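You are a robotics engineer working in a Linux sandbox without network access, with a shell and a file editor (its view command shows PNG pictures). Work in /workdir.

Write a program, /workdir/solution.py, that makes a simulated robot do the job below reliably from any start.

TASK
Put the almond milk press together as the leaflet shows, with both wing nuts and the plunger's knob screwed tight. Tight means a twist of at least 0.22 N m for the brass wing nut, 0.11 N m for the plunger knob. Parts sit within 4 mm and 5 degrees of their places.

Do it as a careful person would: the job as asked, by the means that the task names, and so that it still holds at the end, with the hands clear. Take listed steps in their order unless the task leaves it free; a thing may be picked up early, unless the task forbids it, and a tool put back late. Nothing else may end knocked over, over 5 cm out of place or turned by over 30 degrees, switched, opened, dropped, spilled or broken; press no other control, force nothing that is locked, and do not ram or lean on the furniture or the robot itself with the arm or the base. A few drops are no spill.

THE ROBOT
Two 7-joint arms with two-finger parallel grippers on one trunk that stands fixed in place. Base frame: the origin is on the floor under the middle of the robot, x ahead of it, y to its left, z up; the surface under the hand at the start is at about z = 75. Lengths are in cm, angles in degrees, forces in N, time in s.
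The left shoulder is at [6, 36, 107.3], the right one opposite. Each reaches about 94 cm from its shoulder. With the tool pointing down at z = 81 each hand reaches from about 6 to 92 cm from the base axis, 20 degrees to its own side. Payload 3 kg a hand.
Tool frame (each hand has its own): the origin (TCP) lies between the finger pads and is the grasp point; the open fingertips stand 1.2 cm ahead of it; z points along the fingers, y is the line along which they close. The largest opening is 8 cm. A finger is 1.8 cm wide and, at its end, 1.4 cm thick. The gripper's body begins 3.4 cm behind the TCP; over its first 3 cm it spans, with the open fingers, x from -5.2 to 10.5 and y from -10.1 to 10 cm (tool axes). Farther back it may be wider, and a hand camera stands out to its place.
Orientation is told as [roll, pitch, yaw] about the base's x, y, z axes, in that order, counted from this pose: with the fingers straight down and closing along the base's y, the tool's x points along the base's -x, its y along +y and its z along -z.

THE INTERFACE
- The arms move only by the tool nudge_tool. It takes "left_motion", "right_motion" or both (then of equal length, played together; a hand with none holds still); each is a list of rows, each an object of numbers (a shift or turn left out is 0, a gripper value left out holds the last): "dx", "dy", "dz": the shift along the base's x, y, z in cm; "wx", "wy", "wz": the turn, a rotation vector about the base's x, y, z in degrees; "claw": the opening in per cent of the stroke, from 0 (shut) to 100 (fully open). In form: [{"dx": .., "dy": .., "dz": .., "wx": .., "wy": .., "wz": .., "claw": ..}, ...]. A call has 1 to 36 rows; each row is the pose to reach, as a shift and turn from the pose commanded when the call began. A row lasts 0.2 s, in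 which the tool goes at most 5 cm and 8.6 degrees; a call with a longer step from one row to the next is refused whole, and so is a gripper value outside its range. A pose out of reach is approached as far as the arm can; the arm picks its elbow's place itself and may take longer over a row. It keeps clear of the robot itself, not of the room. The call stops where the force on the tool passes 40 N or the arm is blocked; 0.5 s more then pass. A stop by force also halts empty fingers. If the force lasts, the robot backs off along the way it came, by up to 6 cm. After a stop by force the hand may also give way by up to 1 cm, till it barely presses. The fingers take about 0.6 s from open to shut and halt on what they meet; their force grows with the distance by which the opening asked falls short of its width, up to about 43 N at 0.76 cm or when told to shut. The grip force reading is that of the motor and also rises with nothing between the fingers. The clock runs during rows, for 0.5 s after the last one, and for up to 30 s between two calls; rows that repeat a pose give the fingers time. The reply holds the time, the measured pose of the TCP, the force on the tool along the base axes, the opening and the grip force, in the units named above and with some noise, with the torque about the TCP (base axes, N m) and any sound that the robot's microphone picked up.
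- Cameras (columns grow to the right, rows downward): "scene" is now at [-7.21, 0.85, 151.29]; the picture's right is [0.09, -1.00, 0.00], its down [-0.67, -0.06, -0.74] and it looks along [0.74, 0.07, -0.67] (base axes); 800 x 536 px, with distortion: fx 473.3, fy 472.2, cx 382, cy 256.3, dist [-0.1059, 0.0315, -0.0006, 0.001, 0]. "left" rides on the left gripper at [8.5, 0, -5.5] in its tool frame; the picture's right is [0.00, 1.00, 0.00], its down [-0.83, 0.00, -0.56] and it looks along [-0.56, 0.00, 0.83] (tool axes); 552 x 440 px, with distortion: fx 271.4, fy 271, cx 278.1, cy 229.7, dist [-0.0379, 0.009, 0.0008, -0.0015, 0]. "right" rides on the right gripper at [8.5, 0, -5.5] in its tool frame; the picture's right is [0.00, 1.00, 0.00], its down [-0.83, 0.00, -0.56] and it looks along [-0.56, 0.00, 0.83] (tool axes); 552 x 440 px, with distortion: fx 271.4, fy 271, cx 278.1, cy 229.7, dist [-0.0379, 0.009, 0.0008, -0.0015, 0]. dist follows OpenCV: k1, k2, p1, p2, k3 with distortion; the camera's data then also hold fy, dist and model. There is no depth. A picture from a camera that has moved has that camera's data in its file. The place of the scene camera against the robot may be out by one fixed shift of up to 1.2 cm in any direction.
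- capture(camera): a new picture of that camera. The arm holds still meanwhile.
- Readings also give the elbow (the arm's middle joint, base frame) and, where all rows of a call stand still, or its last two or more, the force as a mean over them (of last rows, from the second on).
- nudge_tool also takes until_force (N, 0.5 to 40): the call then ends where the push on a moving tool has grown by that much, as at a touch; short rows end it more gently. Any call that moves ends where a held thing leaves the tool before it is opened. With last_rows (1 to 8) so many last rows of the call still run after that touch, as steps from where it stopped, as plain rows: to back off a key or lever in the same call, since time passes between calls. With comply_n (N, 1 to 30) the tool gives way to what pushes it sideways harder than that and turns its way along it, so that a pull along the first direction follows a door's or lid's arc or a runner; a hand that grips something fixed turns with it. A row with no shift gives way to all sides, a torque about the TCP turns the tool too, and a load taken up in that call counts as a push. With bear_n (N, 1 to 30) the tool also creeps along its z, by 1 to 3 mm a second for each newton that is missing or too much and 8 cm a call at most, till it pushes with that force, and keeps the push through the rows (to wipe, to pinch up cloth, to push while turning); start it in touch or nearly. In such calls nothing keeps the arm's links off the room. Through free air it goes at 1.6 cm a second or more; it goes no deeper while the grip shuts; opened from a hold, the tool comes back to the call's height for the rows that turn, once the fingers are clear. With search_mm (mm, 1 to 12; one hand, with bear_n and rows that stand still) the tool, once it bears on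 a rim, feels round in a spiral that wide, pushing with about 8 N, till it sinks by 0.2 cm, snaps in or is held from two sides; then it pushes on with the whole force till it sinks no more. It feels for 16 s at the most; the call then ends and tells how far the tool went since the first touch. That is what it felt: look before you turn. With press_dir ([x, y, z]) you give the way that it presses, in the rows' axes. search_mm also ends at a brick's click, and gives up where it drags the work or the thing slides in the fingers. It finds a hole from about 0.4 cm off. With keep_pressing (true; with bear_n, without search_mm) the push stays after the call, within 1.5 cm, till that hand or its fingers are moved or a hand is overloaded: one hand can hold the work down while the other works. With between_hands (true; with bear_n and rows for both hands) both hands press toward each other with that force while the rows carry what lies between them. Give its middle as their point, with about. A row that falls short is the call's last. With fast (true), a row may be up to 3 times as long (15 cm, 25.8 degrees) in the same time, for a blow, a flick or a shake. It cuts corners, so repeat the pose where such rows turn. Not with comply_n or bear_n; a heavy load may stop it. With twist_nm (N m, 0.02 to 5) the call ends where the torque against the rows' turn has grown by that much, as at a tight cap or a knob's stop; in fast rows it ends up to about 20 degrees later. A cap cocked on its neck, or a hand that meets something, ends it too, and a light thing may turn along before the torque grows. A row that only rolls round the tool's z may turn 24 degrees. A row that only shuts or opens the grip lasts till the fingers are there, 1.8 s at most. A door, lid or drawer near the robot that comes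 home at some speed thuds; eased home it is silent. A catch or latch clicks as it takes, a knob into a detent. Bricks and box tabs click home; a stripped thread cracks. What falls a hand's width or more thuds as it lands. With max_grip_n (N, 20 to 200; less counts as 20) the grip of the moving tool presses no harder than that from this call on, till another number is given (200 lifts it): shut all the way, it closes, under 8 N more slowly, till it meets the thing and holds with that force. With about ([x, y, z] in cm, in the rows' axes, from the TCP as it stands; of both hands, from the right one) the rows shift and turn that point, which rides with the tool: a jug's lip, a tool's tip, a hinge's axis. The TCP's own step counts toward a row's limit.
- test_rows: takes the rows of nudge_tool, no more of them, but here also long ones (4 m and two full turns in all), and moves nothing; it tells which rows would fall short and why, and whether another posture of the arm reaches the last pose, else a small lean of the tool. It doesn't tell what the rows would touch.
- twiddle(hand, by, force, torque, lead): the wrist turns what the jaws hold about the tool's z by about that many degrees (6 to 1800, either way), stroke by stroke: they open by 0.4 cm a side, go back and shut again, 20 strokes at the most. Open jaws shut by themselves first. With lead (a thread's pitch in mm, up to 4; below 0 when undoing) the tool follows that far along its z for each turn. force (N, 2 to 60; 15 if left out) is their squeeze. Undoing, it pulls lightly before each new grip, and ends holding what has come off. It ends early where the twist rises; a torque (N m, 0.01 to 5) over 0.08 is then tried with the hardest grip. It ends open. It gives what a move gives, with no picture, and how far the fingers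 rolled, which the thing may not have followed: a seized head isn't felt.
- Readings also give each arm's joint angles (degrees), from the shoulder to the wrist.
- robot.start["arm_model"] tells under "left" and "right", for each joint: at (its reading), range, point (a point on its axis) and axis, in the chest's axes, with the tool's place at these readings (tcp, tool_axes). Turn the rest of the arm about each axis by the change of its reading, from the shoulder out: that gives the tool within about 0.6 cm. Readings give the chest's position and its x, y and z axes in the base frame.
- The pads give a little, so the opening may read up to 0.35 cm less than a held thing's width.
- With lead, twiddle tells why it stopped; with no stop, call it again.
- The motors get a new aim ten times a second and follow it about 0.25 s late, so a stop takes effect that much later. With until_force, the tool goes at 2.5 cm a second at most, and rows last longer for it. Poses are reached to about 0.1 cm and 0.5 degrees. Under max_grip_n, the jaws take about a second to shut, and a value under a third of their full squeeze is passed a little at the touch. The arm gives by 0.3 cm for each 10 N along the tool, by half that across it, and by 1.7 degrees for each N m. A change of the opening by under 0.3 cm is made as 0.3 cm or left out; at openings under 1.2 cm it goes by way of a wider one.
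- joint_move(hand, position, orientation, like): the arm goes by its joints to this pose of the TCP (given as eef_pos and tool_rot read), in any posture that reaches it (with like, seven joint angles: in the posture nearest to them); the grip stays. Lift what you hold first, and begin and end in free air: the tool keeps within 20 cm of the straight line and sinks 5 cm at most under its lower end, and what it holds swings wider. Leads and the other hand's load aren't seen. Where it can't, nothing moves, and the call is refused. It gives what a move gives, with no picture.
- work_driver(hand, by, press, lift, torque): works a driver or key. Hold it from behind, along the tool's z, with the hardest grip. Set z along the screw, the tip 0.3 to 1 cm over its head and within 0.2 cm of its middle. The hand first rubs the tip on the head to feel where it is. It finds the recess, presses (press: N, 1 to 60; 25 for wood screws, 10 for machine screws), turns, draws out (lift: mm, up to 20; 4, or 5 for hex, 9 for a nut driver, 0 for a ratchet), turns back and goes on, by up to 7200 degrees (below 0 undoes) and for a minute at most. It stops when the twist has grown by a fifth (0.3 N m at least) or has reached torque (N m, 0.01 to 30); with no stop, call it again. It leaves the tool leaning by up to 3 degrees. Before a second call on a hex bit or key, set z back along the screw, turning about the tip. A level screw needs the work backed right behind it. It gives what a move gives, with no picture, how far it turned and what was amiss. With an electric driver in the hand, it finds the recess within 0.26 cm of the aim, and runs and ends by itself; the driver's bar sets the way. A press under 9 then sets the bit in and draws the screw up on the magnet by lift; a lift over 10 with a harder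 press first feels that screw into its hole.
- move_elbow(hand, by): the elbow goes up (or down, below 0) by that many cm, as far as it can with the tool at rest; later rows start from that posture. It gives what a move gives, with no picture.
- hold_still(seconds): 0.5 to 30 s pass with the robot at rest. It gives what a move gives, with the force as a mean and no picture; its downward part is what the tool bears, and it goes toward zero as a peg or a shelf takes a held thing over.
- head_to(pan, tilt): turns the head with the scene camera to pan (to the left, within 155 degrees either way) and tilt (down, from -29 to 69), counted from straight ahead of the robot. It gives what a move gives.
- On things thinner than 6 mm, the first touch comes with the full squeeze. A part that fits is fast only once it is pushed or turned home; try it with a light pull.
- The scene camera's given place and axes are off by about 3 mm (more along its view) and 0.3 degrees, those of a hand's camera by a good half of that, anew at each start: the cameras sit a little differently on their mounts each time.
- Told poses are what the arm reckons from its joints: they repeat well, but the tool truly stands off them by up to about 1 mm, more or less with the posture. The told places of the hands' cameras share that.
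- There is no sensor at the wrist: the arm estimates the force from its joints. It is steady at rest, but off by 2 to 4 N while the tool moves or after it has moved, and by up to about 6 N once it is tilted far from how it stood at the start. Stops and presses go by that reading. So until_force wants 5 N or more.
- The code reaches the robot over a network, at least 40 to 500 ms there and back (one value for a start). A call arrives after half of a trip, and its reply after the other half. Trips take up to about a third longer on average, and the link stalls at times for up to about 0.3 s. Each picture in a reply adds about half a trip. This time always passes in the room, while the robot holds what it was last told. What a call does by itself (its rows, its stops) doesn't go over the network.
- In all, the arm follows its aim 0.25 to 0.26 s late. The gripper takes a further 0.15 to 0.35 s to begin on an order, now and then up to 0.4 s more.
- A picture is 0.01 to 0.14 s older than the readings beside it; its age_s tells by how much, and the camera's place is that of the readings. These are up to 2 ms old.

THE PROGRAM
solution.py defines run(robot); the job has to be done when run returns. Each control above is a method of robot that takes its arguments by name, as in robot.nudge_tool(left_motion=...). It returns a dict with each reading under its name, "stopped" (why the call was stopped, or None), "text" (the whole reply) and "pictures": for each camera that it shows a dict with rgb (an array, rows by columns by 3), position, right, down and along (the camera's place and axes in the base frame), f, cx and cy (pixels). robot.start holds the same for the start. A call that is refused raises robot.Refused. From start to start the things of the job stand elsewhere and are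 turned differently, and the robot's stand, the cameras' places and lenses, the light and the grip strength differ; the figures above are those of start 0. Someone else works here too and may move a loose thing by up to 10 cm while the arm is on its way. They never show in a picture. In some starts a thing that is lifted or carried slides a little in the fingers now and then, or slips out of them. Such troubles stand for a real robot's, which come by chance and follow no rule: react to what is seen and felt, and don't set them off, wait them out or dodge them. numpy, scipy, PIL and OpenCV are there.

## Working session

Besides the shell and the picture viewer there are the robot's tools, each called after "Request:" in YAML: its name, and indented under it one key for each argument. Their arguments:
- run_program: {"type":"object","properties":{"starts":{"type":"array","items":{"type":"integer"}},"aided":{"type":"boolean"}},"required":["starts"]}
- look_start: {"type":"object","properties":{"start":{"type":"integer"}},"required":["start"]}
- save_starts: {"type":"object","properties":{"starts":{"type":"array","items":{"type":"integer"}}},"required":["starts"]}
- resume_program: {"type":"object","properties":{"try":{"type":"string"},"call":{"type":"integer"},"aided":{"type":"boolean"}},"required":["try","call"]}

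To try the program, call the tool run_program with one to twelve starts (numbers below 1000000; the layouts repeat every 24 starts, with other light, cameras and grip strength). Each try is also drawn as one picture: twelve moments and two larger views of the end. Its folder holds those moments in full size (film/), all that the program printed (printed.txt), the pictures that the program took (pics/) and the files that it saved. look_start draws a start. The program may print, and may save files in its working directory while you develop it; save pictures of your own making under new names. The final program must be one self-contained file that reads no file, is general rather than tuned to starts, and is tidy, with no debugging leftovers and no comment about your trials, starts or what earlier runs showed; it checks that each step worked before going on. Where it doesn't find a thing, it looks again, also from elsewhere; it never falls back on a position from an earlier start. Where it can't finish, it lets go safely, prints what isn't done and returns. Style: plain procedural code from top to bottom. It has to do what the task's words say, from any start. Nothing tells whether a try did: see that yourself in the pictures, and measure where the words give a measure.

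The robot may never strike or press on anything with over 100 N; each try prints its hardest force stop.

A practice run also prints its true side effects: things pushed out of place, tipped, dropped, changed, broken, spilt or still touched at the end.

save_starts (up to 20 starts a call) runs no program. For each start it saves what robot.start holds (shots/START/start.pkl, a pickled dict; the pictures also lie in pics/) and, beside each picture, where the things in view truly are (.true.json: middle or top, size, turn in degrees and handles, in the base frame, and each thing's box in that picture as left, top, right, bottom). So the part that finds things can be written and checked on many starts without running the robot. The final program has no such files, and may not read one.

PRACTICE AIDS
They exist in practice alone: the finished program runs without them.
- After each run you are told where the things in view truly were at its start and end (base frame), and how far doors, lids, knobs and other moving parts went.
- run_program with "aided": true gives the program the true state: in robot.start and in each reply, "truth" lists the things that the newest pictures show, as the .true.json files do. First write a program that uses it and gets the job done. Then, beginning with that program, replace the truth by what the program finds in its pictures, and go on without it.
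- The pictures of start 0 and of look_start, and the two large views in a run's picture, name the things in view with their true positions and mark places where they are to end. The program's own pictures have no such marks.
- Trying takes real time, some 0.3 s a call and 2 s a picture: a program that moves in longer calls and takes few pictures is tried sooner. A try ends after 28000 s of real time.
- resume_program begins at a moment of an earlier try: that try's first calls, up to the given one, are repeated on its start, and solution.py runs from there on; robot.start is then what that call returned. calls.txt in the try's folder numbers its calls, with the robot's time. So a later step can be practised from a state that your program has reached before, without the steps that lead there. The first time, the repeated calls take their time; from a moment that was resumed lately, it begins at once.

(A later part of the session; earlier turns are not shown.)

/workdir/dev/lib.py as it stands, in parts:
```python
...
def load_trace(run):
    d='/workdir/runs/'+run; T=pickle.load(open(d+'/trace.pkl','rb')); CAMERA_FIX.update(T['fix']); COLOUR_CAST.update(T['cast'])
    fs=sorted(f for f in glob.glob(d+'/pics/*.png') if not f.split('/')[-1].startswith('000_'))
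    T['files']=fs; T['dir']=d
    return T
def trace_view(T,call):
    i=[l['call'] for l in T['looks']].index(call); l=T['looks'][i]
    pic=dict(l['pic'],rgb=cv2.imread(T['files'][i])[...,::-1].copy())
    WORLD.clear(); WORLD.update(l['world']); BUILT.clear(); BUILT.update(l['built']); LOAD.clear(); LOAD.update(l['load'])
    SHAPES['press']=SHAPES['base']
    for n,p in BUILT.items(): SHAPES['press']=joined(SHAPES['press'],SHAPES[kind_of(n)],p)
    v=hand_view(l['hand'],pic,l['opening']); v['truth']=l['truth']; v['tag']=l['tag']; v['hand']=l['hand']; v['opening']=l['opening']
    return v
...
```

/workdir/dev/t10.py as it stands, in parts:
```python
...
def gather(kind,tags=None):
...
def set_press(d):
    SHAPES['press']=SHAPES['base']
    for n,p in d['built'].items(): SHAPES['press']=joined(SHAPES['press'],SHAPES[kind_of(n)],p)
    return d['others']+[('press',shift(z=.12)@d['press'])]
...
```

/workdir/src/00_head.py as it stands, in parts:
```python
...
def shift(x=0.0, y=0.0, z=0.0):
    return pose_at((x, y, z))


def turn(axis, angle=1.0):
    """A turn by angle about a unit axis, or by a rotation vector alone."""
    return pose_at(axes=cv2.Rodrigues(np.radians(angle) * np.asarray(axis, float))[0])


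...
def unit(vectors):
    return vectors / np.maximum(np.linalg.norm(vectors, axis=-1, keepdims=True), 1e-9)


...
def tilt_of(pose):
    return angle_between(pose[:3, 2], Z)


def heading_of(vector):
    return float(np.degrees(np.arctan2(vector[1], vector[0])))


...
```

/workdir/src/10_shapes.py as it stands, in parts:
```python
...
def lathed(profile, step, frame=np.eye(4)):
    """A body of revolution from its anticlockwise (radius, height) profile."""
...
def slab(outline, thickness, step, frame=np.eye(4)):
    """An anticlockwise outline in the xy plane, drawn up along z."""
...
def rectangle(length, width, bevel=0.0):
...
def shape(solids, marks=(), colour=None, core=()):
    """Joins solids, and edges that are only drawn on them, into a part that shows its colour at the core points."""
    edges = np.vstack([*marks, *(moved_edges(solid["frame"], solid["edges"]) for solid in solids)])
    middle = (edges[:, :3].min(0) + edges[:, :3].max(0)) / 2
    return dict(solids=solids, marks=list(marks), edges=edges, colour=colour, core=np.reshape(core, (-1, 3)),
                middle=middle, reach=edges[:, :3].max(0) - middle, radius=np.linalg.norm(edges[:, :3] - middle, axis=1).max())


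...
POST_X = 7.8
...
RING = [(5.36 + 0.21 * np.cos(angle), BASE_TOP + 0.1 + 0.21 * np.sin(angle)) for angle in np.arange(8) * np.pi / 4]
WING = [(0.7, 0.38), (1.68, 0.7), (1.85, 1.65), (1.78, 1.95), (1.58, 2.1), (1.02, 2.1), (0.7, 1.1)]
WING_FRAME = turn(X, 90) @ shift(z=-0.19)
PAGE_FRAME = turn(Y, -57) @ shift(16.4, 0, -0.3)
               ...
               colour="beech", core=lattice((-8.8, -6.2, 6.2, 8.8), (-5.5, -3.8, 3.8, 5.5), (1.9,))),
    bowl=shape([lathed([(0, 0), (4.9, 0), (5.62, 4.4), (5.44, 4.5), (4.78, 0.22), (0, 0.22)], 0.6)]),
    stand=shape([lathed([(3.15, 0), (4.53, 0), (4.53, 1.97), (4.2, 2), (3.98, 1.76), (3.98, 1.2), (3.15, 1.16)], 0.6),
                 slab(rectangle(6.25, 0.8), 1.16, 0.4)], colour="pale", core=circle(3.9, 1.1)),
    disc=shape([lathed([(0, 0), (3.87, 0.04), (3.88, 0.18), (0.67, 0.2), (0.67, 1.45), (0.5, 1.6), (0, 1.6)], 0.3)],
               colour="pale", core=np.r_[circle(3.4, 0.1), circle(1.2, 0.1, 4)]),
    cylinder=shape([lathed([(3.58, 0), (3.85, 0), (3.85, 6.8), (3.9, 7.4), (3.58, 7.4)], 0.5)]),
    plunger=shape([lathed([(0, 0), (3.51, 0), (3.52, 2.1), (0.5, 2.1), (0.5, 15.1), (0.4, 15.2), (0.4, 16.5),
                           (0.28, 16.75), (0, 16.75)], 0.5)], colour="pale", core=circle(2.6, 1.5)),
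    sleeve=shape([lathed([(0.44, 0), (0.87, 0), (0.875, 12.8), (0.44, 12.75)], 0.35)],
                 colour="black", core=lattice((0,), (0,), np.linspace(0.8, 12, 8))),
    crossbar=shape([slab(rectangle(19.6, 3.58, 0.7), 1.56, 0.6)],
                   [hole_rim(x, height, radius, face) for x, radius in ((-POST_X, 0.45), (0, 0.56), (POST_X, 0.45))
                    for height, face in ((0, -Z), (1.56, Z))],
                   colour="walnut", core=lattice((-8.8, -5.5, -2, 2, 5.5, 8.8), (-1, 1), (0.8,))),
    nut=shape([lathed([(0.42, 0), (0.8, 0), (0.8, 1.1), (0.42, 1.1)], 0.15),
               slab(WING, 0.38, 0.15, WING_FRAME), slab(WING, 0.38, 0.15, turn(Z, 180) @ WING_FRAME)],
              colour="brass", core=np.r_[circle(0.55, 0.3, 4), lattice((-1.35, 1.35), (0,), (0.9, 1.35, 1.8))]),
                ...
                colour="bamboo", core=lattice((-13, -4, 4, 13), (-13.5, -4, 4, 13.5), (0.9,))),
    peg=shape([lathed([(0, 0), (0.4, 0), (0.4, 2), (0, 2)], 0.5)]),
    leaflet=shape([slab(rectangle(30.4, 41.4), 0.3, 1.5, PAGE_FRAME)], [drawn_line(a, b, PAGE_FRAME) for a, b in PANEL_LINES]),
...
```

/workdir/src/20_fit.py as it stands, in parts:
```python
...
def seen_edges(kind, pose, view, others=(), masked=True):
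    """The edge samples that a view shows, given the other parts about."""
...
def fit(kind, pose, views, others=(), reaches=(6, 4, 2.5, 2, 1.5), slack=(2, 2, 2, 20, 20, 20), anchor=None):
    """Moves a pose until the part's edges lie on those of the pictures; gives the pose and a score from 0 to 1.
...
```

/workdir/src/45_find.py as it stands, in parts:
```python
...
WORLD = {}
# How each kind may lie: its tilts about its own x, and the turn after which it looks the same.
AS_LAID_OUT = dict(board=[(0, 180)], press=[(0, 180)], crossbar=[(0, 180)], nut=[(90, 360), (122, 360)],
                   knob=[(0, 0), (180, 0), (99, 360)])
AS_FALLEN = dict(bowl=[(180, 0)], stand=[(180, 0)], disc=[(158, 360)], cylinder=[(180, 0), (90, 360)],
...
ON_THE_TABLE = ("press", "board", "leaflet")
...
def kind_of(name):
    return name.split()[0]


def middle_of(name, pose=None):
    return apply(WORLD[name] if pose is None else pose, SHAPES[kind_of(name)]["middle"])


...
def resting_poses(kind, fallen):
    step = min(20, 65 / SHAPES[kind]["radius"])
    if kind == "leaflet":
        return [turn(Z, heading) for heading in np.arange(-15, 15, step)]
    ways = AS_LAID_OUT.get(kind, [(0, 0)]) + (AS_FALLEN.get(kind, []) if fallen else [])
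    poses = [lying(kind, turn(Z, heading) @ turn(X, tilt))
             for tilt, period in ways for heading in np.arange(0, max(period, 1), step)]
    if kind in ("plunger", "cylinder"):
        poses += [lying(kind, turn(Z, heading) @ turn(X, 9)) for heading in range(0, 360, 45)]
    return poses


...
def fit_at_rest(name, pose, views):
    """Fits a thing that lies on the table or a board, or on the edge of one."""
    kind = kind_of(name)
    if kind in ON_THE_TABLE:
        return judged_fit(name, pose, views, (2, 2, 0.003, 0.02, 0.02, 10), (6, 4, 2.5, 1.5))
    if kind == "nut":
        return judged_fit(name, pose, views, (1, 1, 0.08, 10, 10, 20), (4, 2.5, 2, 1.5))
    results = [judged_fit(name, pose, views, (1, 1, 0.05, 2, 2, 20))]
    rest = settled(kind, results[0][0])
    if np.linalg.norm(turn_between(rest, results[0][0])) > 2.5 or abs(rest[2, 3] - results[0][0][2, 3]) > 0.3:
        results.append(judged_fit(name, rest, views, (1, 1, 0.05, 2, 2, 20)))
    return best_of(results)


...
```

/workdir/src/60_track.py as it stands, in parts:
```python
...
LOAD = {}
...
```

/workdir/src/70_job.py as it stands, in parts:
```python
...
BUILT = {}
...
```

View /workdir/pics/a.png

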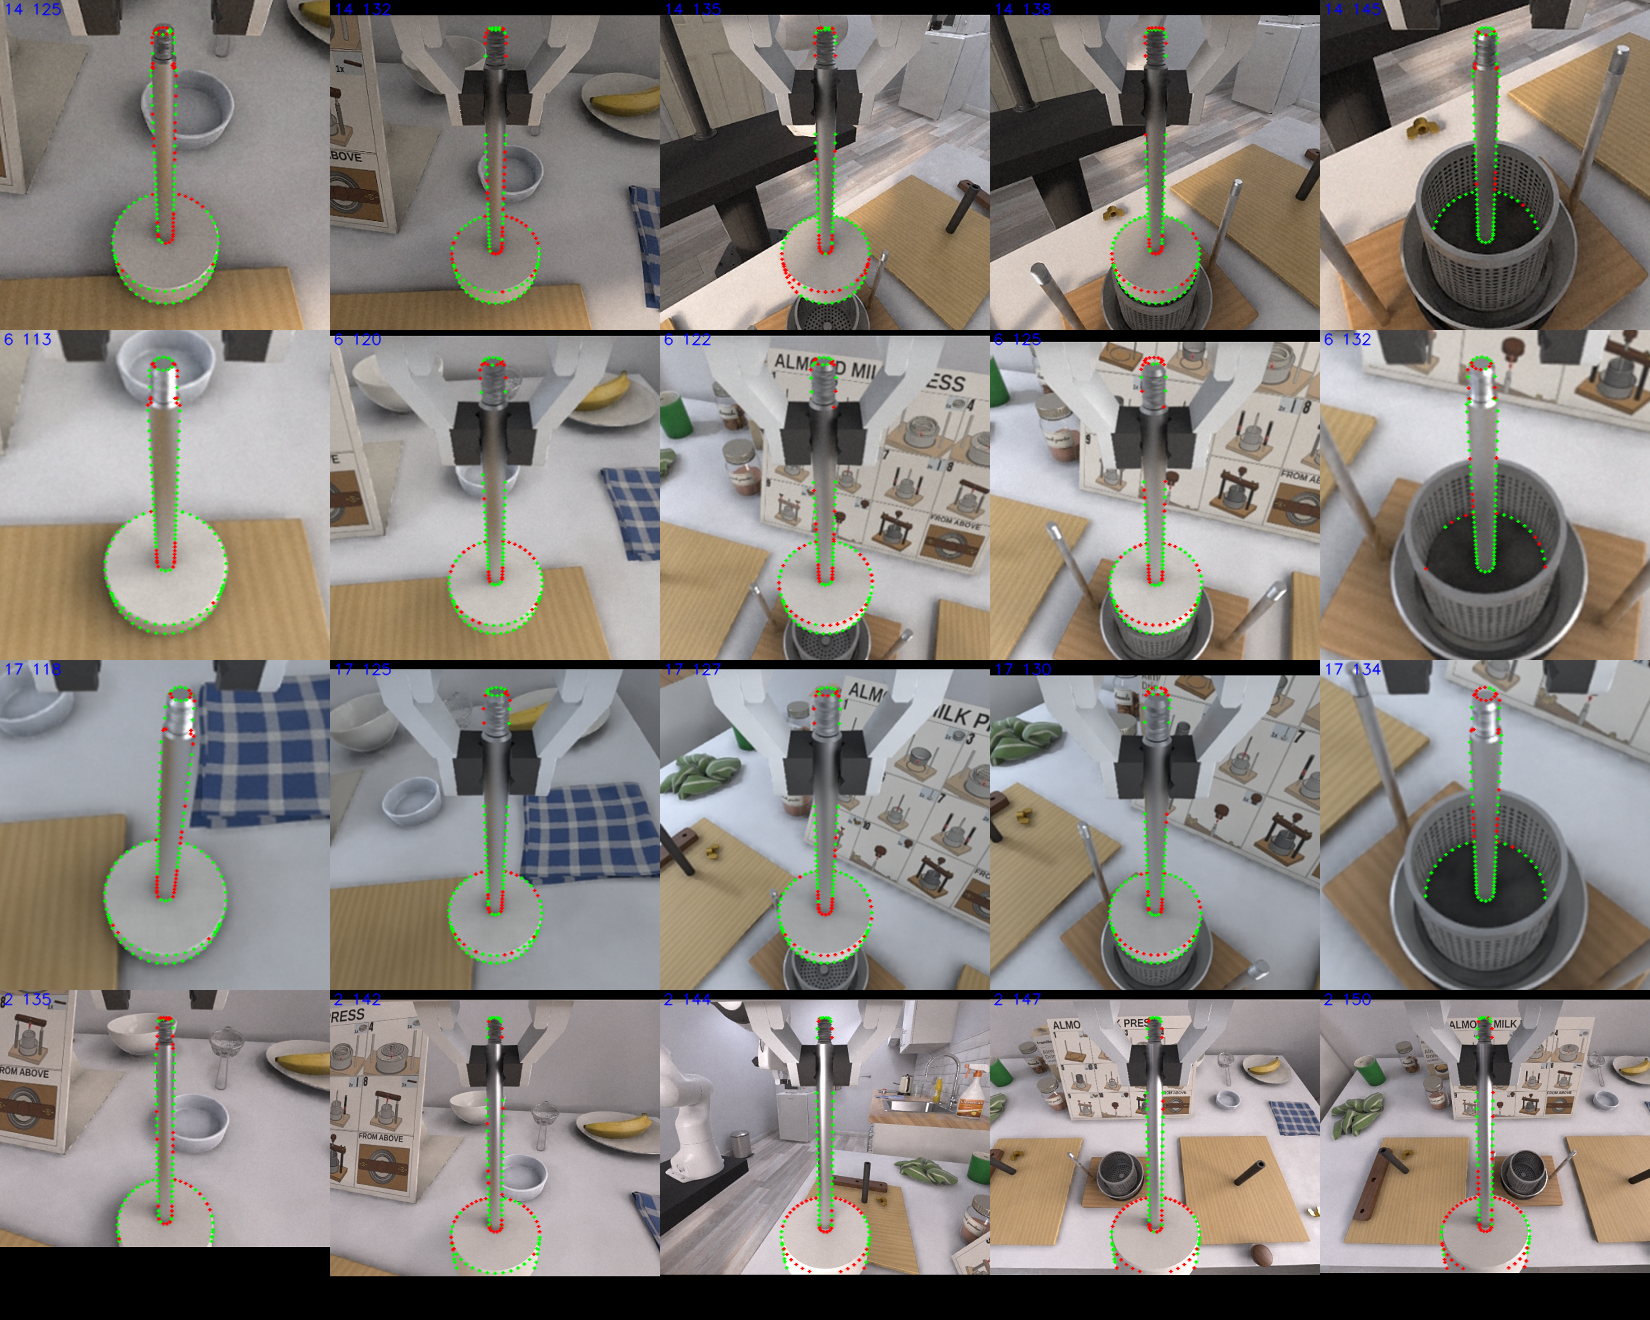

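```bash
cd /workdir && python3 - <<'E'
import re
p='src/10_shapes.py'; s=open(p).read()
s=s.replace("WING = [(0.7, 0.38), (1.68, 0.7), (1.85, 1.65), (1.78, 1.95), (1.58, 2.1), (1.02, 2.1), (0.7, 1.1)]","WING = [(0.7, 0.23), (1.68, 0.63), (1.85, 1.63), (1.76, 1.92), (1.56, 2.07), (0.95, 2.01), (0.69, 1.17)]")
s=s.replace("WING_FRAME = turn(X, 90) @ shift(z=-0.19)","WING_FRAME = turn(X, 90) @ shift(z=-0.195)")
s=s.replace("lathed([(0.42, 0), (0.8, 0), (0.8, 1.1), (0.42, 1.1)], 0.15),\n               slab(WING, 0.38, 0.15, WING_FRAME), slab(WING, 0.38, 0.15,","lathed([(0.62, 0), (0.845, 0), (0.845, 1.085), (0.415, 1.085), (0.415, 0.1)], 0.15),\n               slab(WING, 0.39, 0.15, WING_FRAME), slab(WING, 0.39, 0.15,")
s=s.replace("[(0, 0), (4.9, 0), (5.62, 4.4), (5.44, 4.5), (4.78, 0.22), (0, 0.22)]","[(0, 0), (4.94, 0), (5.62, 4.36), (5.46, 4.44), (4.74, 0.26), (0, 0.26)]")
s=s.replace("[(3.15, 0), (4.53, 0), (4.53, 1.97), (4.2, 2), (3.98, 1.76), (3.98, 1.2), (3.15, 1.16)]","[(3.19, 0), (4.53, 0), (4.53, 1.95), (4.24, 2), (3.98, 1.76), (3.98, 1.12), (3.19, 1.14)]").replace("slab(rectangle(6.25, 0.8), 1.16, 0.4)","slab(rectangle(6.25, 0.8), 1.12, 0.4)")
s=s.replace("[(0, 0), (3.87, 0.04), (3.88, 0.18), (0.67, 0.2), (0.67, 1.45), (0.5, 1.6), (0, 1.6)]","[(0, 0), (3.75, 0), (3.88, 0.2), (0.69, 0.2), (0.69, 1.43), (0.54, 1.6), (0, 1.6)]")
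s=s.replace("[(3.58, 0), (3.85, 0), (3.85, 6.8), (3.9, 7.4), (3.58, 7.4)]","[(3.62, 0), (3.89, 0), (3.88, 7.36), (3.56, 7.36)]")
s=s.replace("[(0, 0), (3.51, 0), (3.52, 2.1), (0.5, 2.1), (0.5, 15.1), (0.4, 15.2), (0.4, 16.5),","[(0, 0), (3.53, 0), (3.54, 2.16), (0.5, 2.16), (0.5, 15.1), (0.4, 15.2), (0.4, 16.62),")
s=s.replace("(0.875, 12.8), (0.44, 12.75)]","(0.875, 12.8), (0.44, 12.72)]")
s=s.replace("slab(rectangle(19.6, 3.58, 0.7), 1.56, 0.6)","slab(rectangle(19.45, 3.55, 0.66), 1.58, 0.6)").replace("((-POST_X, 0.45), (0, 0.56), (POST_X, 0.45))","((-POST_X, 0.49), (0, 0.6), (POST_X, 0.49))").replace("((0, -Z), (1.56, Z))","((0, -Z), (1.58, Z))")
s=s.replace("    peg=shape(","    tip=shape([lathed([(0, -1.3), (0.4, -1.3), (0.4, -0.15), (0.28, 0), (0, 0)], 0.12)]),\n    peg=shape(")
open(p,'w').write(s)
p='src/45_find.py'; s=open(p).read()
s=s.replace("""    if kind == "leaflet":
        return [turn(Z, heading) for heading in np.arange(-15, 15, step)]
""","""    if kind in ON_THE_TABLE:
        return [turn(Z, heading) for heading in np.arange(*(-15, 15) if kind == "leaflet" else (0, 180), step)]
""").replace("AS_LAID_OUT = dict(board=[(0, 180)], press=[(0, 180)], crossbar=[(0, 180)], nut=[(90, 360), (122, 360)],\n                   knob=[(0, 0), (180, 0), (99, 360)])","AS_LAID_OUT = dict(crossbar=[(0, 180)], nut=[(90, 360), (122, 360)], knob=[(0, 0), (180, 0), (99, 360)])")
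open(p,'w').write(s)
E
cat > dev/t12.py <<'E'
exec(open('/workdir/dev/t10.py').read().split("if __name__")[0])
for kind in ('bowl','stand','disc','cylinder','plunger','sleeve','crossbar','nut'):
    E=[]
    for d in gather(kind):
        if not d['tag'] in('take','hover','insert'): continue
        if kind=='nut' and d['v']['tool'][2,0]<-.5 and d['tag']=='insert': continue
        o=set_press(d); p=shift(*(d['t']['centre']-middle_of(kind,d['p'])))@d['p']
        p=fit(kind,p,[d['v']],o,(6,4,2.5,1.5),(0.3,0.3,0.05,5,5,5))[0]
        p,s=fit(kind,p,[d['v']],o,(4,2.5,1.5),(0.5,0.5,0.5,5,5,5))
        e=middle_of(kind,p)-d['t']['centre']; ray=unit(middle_of(kind,p)-d['v']['pose'][:3,3]); E.append(np.r_[e,e@ray,abs(tilt_of(p)-d['t']['tilt']),s])
    E=np.array(E); print('%-9s'%kind,len(E),'mean',E.mean(0).round(2),'sd',E.std(0).round(2),'max',np.abs(E).max(0).round(2)[:5],'min s %.2f'%E[:,5].min())
E
python3 dev/t12.py
```

```text
bowl      14 mean [-0.03 -0.02 -0.01 -0.02  0.36  0.6 ] sd [0.08 0.07 0.02 0.07 0.29 0.06] max [0.14 0.1  0.04 0.13 1.11] min s 0.46
stand     12 mean [-0.   -0.05  0.   -0.02  0.23  0.64] sd [0.06 0.08 0.03 0.05 0.09 0.03] max [0.11 0.16 0.07 0.09 0.36] min s 0.60
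disc      12 mean [ 0.01 -0.04 -0.03 -0.05  0.32  0.76] sd [0.09 0.07 0.03 0.04 0.28 0.06] max [0.19 0.15 0.07 0.11 1.15] min s 0.66
cylinder  12 mean [ 0.   -0.03 -0.01 -0.03  0.52  0.73] sd [0.06 0.07 0.03 0.06 0.38 0.12] max [0.11 0.17 0.06 0.12 1.49] min s 0.53
plunger   21 mean [ 0.01 -0.04 -0.03  0.07  0.34  0.68] sd [0.07 0.1  0.04 0.07 0.26 0.04] max [0.14 0.22 0.09 0.19 1.02] min s 0.60
sleeve    18 mean [-0.08 -0.01  0.01 -0.08  0.36  0.87] sd [0.1  0.11 0.06 0.1  0.22 0.06] max [0.27 0.16 0.11 0.25 0.85] min s 0.70
crossbar  19 mean [ 0.02  0.05 -0.04 -0.03  0.5   0.85] sd [0.09 0.05 0.04 0.06 0.45 0.06] max [0.2  0.12 0.11 0.13 1.83] min s 0.67
nut       24 mean [-0.02 -0.04 -0.02 -0.    3.4   0.56] sd [0.06 0.04 0.08 0.08 8.15 0.22] max [ 0.14  0.15  0.14  0.16 35.08] min s 0.00
```

```bash
cd /workdir && cat > dev/t13.py <<'E'
exec(open('/workdir/dev/lib.py').read())
rows={}
for run in ('017_start14','017_start6','017_start17','017_start2'):
    T=load_trace(run); L=T['looks']
    for i,l in enumerate(L[:-1]):
        if l['tag'] not in('hover','insert','check_seated','measure_on_press'): continue
        v=trace_view(T,l['call']); t=[t for t in v['truth'] if t['name']=='press base']
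        if not t or t[0]['tilt']>0 or v['tool'][2,0]<-.5: continue
        t=t[0]; P=shift(t['centre'][0],t['centre'][1],75)@turn(Z,t['yaw'])
        if P[:3,0]@WORLD['press'][:3,0]<0: P=P@turn(Z,180)
        n=LOAD.get('name'); o=[(kind_of(n),v['tool']@(L[i+1]['load'] or LOAD)['grip'])] if n else []
        start=shift(.1,-.1)@P
        N=len(seen_edges('press',P,v,o))
        p,s=fit('press',start,[v],o,(5,3,2,1.5),(0.3,0.3,0.003,.02,.02,2))
        wrong=max(fit('press',shift(*d)@P,[v],o,(5,3,2,1.5),(0.3,0.3,0.003,.02,.02,2))[1] for d in ((2.5,0),(0,2.5),(-2.5,0),(0,-2.5)))
        e=p[:2,3]-P[:2,3]; dy=heading_of(p[:3,0])-heading_of(P[:3,0])
        tips=''
        if n and kind_of(n) in('sleeve','crossbar','nut'):
            for top in [(POST_X,0,18),(-POST_X,0,18)]+([(*BUILT['plunger'][:2,3],20.75)] if n=='crossbar' else []):
                q0=p@shift(*top)
                if len(seen_edges('tip',q0,v,o))>15 and np.linalg.norm(q0[:3,3]-v['pose'][:3,3])<25:
                    q,ts=fit('tip',q0,[v],o,(5,3,2,1.5),(0.2,0.2,0.003,.02,.02,.02)); tips+=' tip%d %s s%.2f'%(top[0],(q[:2,3]-q0[:2,3]).round(2),ts)
        print(run[9:],l['call'],l['tag'][:6],n or len(BUILT),'N',N,'s %.2f wrong %.2f'%(s,wrong),e.round(2),'%.1f'%dy,tips)
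E
python3 dev/t13.py > /tmp/a.txt; awk '$1==14 || $1==17' /tmp/a.txt | cut -c1-150; awk '$1==6' /tmp/a.txt | tail -12 | cut -c1-150
```

```text
14 27 hover bowl N 276 s 0.73 wrong 0.21 [0.15 0.07] 0.7 
14 30 insert bowl N 112 s 0.53 wrong 0.21 [0.12 0.03] 0.6 
14 37 check_ 0 N 208 s 0.20 wrong 0.07 [ 0.07 -0.05] 0.0 
14 54 hover stand N 297 s 0.63 wrong 0.11 [0.06 0.03] 0.4 
14 57 insert stand N 195 s 0.30 wrong 0.09 [ 0.08 -0.07] 0.3 
14 64 check_ 1 N 234 s 0.22 wrong 0.12 [ 0.08 -0.07] 0.4 
14 81 hover disc N 520 s 0.60 wrong 0.11 [0.09 0.06] 0.5 
14 84 insert disc N 258 s 0.28 wrong 0.06 [ 0.09 -0.07] 0.6 
14 93 check_ 2 N 402 s 0.30 wrong 0.10 [ 0.15 -0.09] -0.0 
14 109 hover cylinder N 449 s 0.56 wrong 0.19 [0.09 0.01] 0.2 
14 112 insert cylinder N 248 s 0.33 wrong 0.11 [ 0.09 -0.09] 0.4 
14 121 check_ 3 N 448 s 0.32 wrong 0.18 [ 0.08 -0.05] 0.4 
14 135 hover plunger N 521 s 0.63 wrong 0.15 [0.1  0.07] 0.6 
14 138 insert plunger N 483 s 0.60 wrong 0.12 [0.06 0.06] 0.5 
14 145 check_ 4 N 567 s 0.53 wrong 0.14 [0.1  0.06] 0.5 
14 177 hover sleeve 1 N 620 s 0.60 wrong 0.10 [ 0.09 -0.  ] 0.5  tip7 [-0.09 -0.03] s0.53
14 180 insert sleeve 1 N 580 s 0.59 wrong 0.12 [ 0.11 -0.02] 0.2  tip7 [-0.05  0.03] s0.19 tip-7 [-0.03  0.07] s0.78
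14 188 check_ 5 N 503 s 0.43 wrong 0.10 [0.12 0.01] 0.5 
14 203 hover sleeve 2 N 674 s 0.62 wrong 0.18 [ 0.1  -0.04] 0.7  tip-7 [-0.07  0.08] s0.70
14 206 insert sleeve 2 N 646 s 0.60 wrong 0.18 [ 0.13 -0.04] 0.9  tip7 [-0.03 -0.01] s0.66 tip-7 [0.   0.08] s0.53
14 214 check_ 6 N 515 s 0.33 wrong 0.19 [ 0.12 -0.09] 0.4 
14 229 hover crossbar N 519 s 0.42 wrong 0.12 [0.16 0.08] 0.1  tip7 [-0.03 -0.02] s0.71 tip0 [0.09 0.01] s0.59
14 232 insert crossbar N 434 s 0.40 wrong 0.09 [0.12 0.05] -0.1  tip7 [0.04 0.02] s0.60
14 234 hover crossbar N 520 s 0.46 wrong 0.12 [0.16 0.09] 0.3  tip7 [-0.03 -0.03] s0.74 tip0 [ 0.09 -0.  ] s0.76
14 237 insert crossbar N 444 s 0.40 wrong 0.10 [0.11 0.04] -0.2  tip7 [0.02 0.01] s0.55
14 239 hover crossbar N 513 s 0.44 wrong 0.13 [0.15 0.07] 0.2  tip7 [-0.03 -0.03] s0.73
14 242 insert crossbar N 435 s 0.41 wrong 0.10 [0.12 0.03] -0.0  tip7 [0.03 0.02] s0.53
14 244 hover crossbar N 517 s 0.45 wrong 0.13 [0.17 0.09] 0.2  tip7 [-0.04 -0.02] s0.74 tip0 [0.08 0.  ] s0.62
14 247 insert crossbar N 436 s 0.40 wrong 0.09 [0.13 0.04] -0.1  tip7 [0.03 0.01] s0.56
14 269 hover crossbar N 304 s 0.47 wrong 0.16 [ 0.15 -0.05] 0.2  tip7 [-0.01  0.05] s0.62 tip-7 [-0.05  0.02] s0.42 tip0 [ 0.05 -0.02] s0.49
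14 272 insert crossbar N 70 s 0.55 wrong 0.24 [ 0.08 -0.  ] -0.4 
14 276 insert crossbar N 106 s 0.53 wrong 0.18 [0.06 0.05] -0.3 
14 287 check_ 7 N 565 s 0.18 wrong 0.09 [ 0.11 -0.03] -0.2 
17 27 hover bowl N 267 s 0.73 wrong 0.23 [-0.14  0.01] -0.7 
17 29 hover bowl N 268 s 0.73 wrong 0.22 [-0.12  0.02] -0.6 
17 32 insert bowl N 111 s 0.49 wrong 0.15 [-0.01 -0.02] -0.1 
17 39 check_ 0 N 204 s 0.41 wrong 0.10 [-0.05 -0.03] -0.4 
17 55 hover stand N 287 s 0.63 wrong 0.10 [ 0.04 -0.15] -0.4 
17 58 insert stand N 189 s 0.53 wrong 0.08 [ 0.01 -0.09] -0.3 
17 65 check_ 1 N 226 s 0.51 wrong 0.11 [ 0.01 -0.06] -0.3 
17 81 hover disc N 518 s 0.67 wrong 0.13 [ 0.06 -0.14] -0.6 
17 84 insert disc N 265 s 0.46 wrong 0.07 [ 0.03 -0.09] -0.3 
17 91 check_ 2 N 416 s 0.51 wrong 0.11 [ 0.   -0.09] -0.6 
17 104 hover cylinder N 448 s 0.67 wrong 0.19 [ 0.05 -0.16] -0.4 
17 107 insert cylinder N 266 s 0.55 wrong 0.09 [ 0.01 -0.11] -0.3 
17 114 check_ 3 N 459 s 0.43 wrong 0.13 [ 0.04 -0.09] -0.4 
17 127 hover plunger N 490 s 0.67 wrong 0.17 [-0.09 -0.17] -0.2 
17 130 insert plunger N 443 s 0.62 wrong 0.11 [-0.07 -0.16] -0.3 
17 134 check_ 4 N 542 s 0.59 wrong 0.10 [-0.07 -0.16] -0.3 
17 148 hover sleeve 1 N 678 s 0.66 wrong 0.14 [-0.   -0.18] -0.4  tip-7 [0.05 0.01] s0.79
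17 151 insert sleeve 1 N 646 s 0.66 wrong 0.15 [ 0.01 -0.15] -0.4  tip-7 [0.07 0.02] s0.45
17 159 check_ 5 N 574 s 0.54 wrong 0.13 [ 0.02 -0.12] -0.3 
17 176 hover sleeve 2 N 739 s 0.61 wrong 0.14 [-0.06  0.09] -0.4  tip7 [0.07 0.01] s0.65
17 179 insert sleeve 2 N 701 s 0.62 wrong 0.12 [-0.01  0.09] -0.4  tip7 [0.   0.01] s0.25
17 187 check_ 6 N 613 s 0.43 wrong 0.11 [0.02 0.02] -0.5 
17 201 hover crossbar N 130 s 0.25 wrong 0.31 [0.04 0.03] -1.0  tip-7 [-0.07  0.04] s0.58 tip0 [-0.03 -0.01] s0.02
17 204 insert crossbar N 0 s 0.00 wrong 0.27 [ 0.1 -0.1] 0.0 
17 211 check_ 7 N 491 s 0.08 wrong 0.10 [ 0.08 -0.08] 0.2 
17 288 measur 8 N 507 s 0.56 wrong 0.13 [-0.09 -0.16] 0.2 
17 352 measur 8 N 495 s 0.54 wrong 0.11 [-0.06 -0.18] 0.4 
17 434 hover nut 2 N 415 s 0.51 wrong 0.14 [-0.09 -0.15] -0.2  tip7 [-0.03  0.05] s0.93
17 442 hover nut 2 N 503 s 0.54 wrong 0.18 [-0.09 -0.18] 0.3 
17 445 insert nut 2 N 380 s 0.43 wrong 0.13 [-0.05 -0.11] -0.3  tip7 [-0.06  0.07] s0.52 tip-7 [-0.02 -0.04] s0.22
17 458 hover nut 2 N 398 s 0.53 wrong 0.12 [-0.05 -0.09] -0.2  tip-7 [-0.04 -0.03] s0.23
17 466 hover nut 2 N 211 s 0.54 wrong 0.15 [ 0.  -0.2] 0.0 
17 469 insert nut 2 N 381 s 0.55 wrong 0.14 [-0.05 -0.12] 0.0  tip-7 [-0.02 -0.01] s0.19
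17 473 insert nut 2 N 458 s 0.57 wrong 0.12 [-0.05 -0.06] -0.1  tip-7 [ 0.01 -0.03] s0.25
6 158 check_ 5 N 492 s 0.46 wrong 0.23 [-0.06 -0.01] -0.3 
6 173 hover sleeve 2 N 726 s 0.65 wrong 0.16 [-0.14 -0.03] -0.4  tip-7 [-0.01 -0.05] s0.87
6 176 insert sleeve 2 N 688 s 0.62 wrong 0.15 [-0.14  0.  ] -0.4  tip-7 [-0.   -0.04] s0.47
6 186 check_ 6 N 610 s 0.43 wrong 0.17 [-0.03 -0.04] -0.3 
6 201 hover crossbar N 181 s 0.57 wrong 0.20 [-0.05  0.02] -0.3  tip-7 [-0.03  0.04] s0.67 tip0 [-0.11  0.08] s0.53
6 204 insert crossbar N 0 s 0.00 wrong 0.04 [ 0.1 -0.1] 0.0 
6 213 check_ 7 N 508 s 0.15 wrong 0.13 [ 0.04 -0.05] -0.1 
6 229 hover nut 1 N 270 s 0.57 wrong 0.21 [0.01 0.08] 0.6 
6 237 hover nut 1 N 134 s 0.60 wrong 0.27 [-0.04  0.05] 0.4 
6 240 insert nut 1 N 262 s 0.40 wrong 0.28 [ 0.05 -0.04] 0.5  tip7 [0.03 0.07] s0.64 tip-7 [-0.07  0.  ] s0.74
6 244 insert nut 1 N 269 s 0.39 wrong 0.20 [ 0.03 -0.05] 0.5  tip7 [0.04 0.08] s0.60 tip-7 [-0.08 -0.  ] s0.67
6 257 hover nut 1 N 246 s 0.41 wrong 0.10 [ 0.01 -0.01] 0.0  tip7 [-0.    0.06] s0.74 tip-7 [-0.03  0.02] s0.89
```

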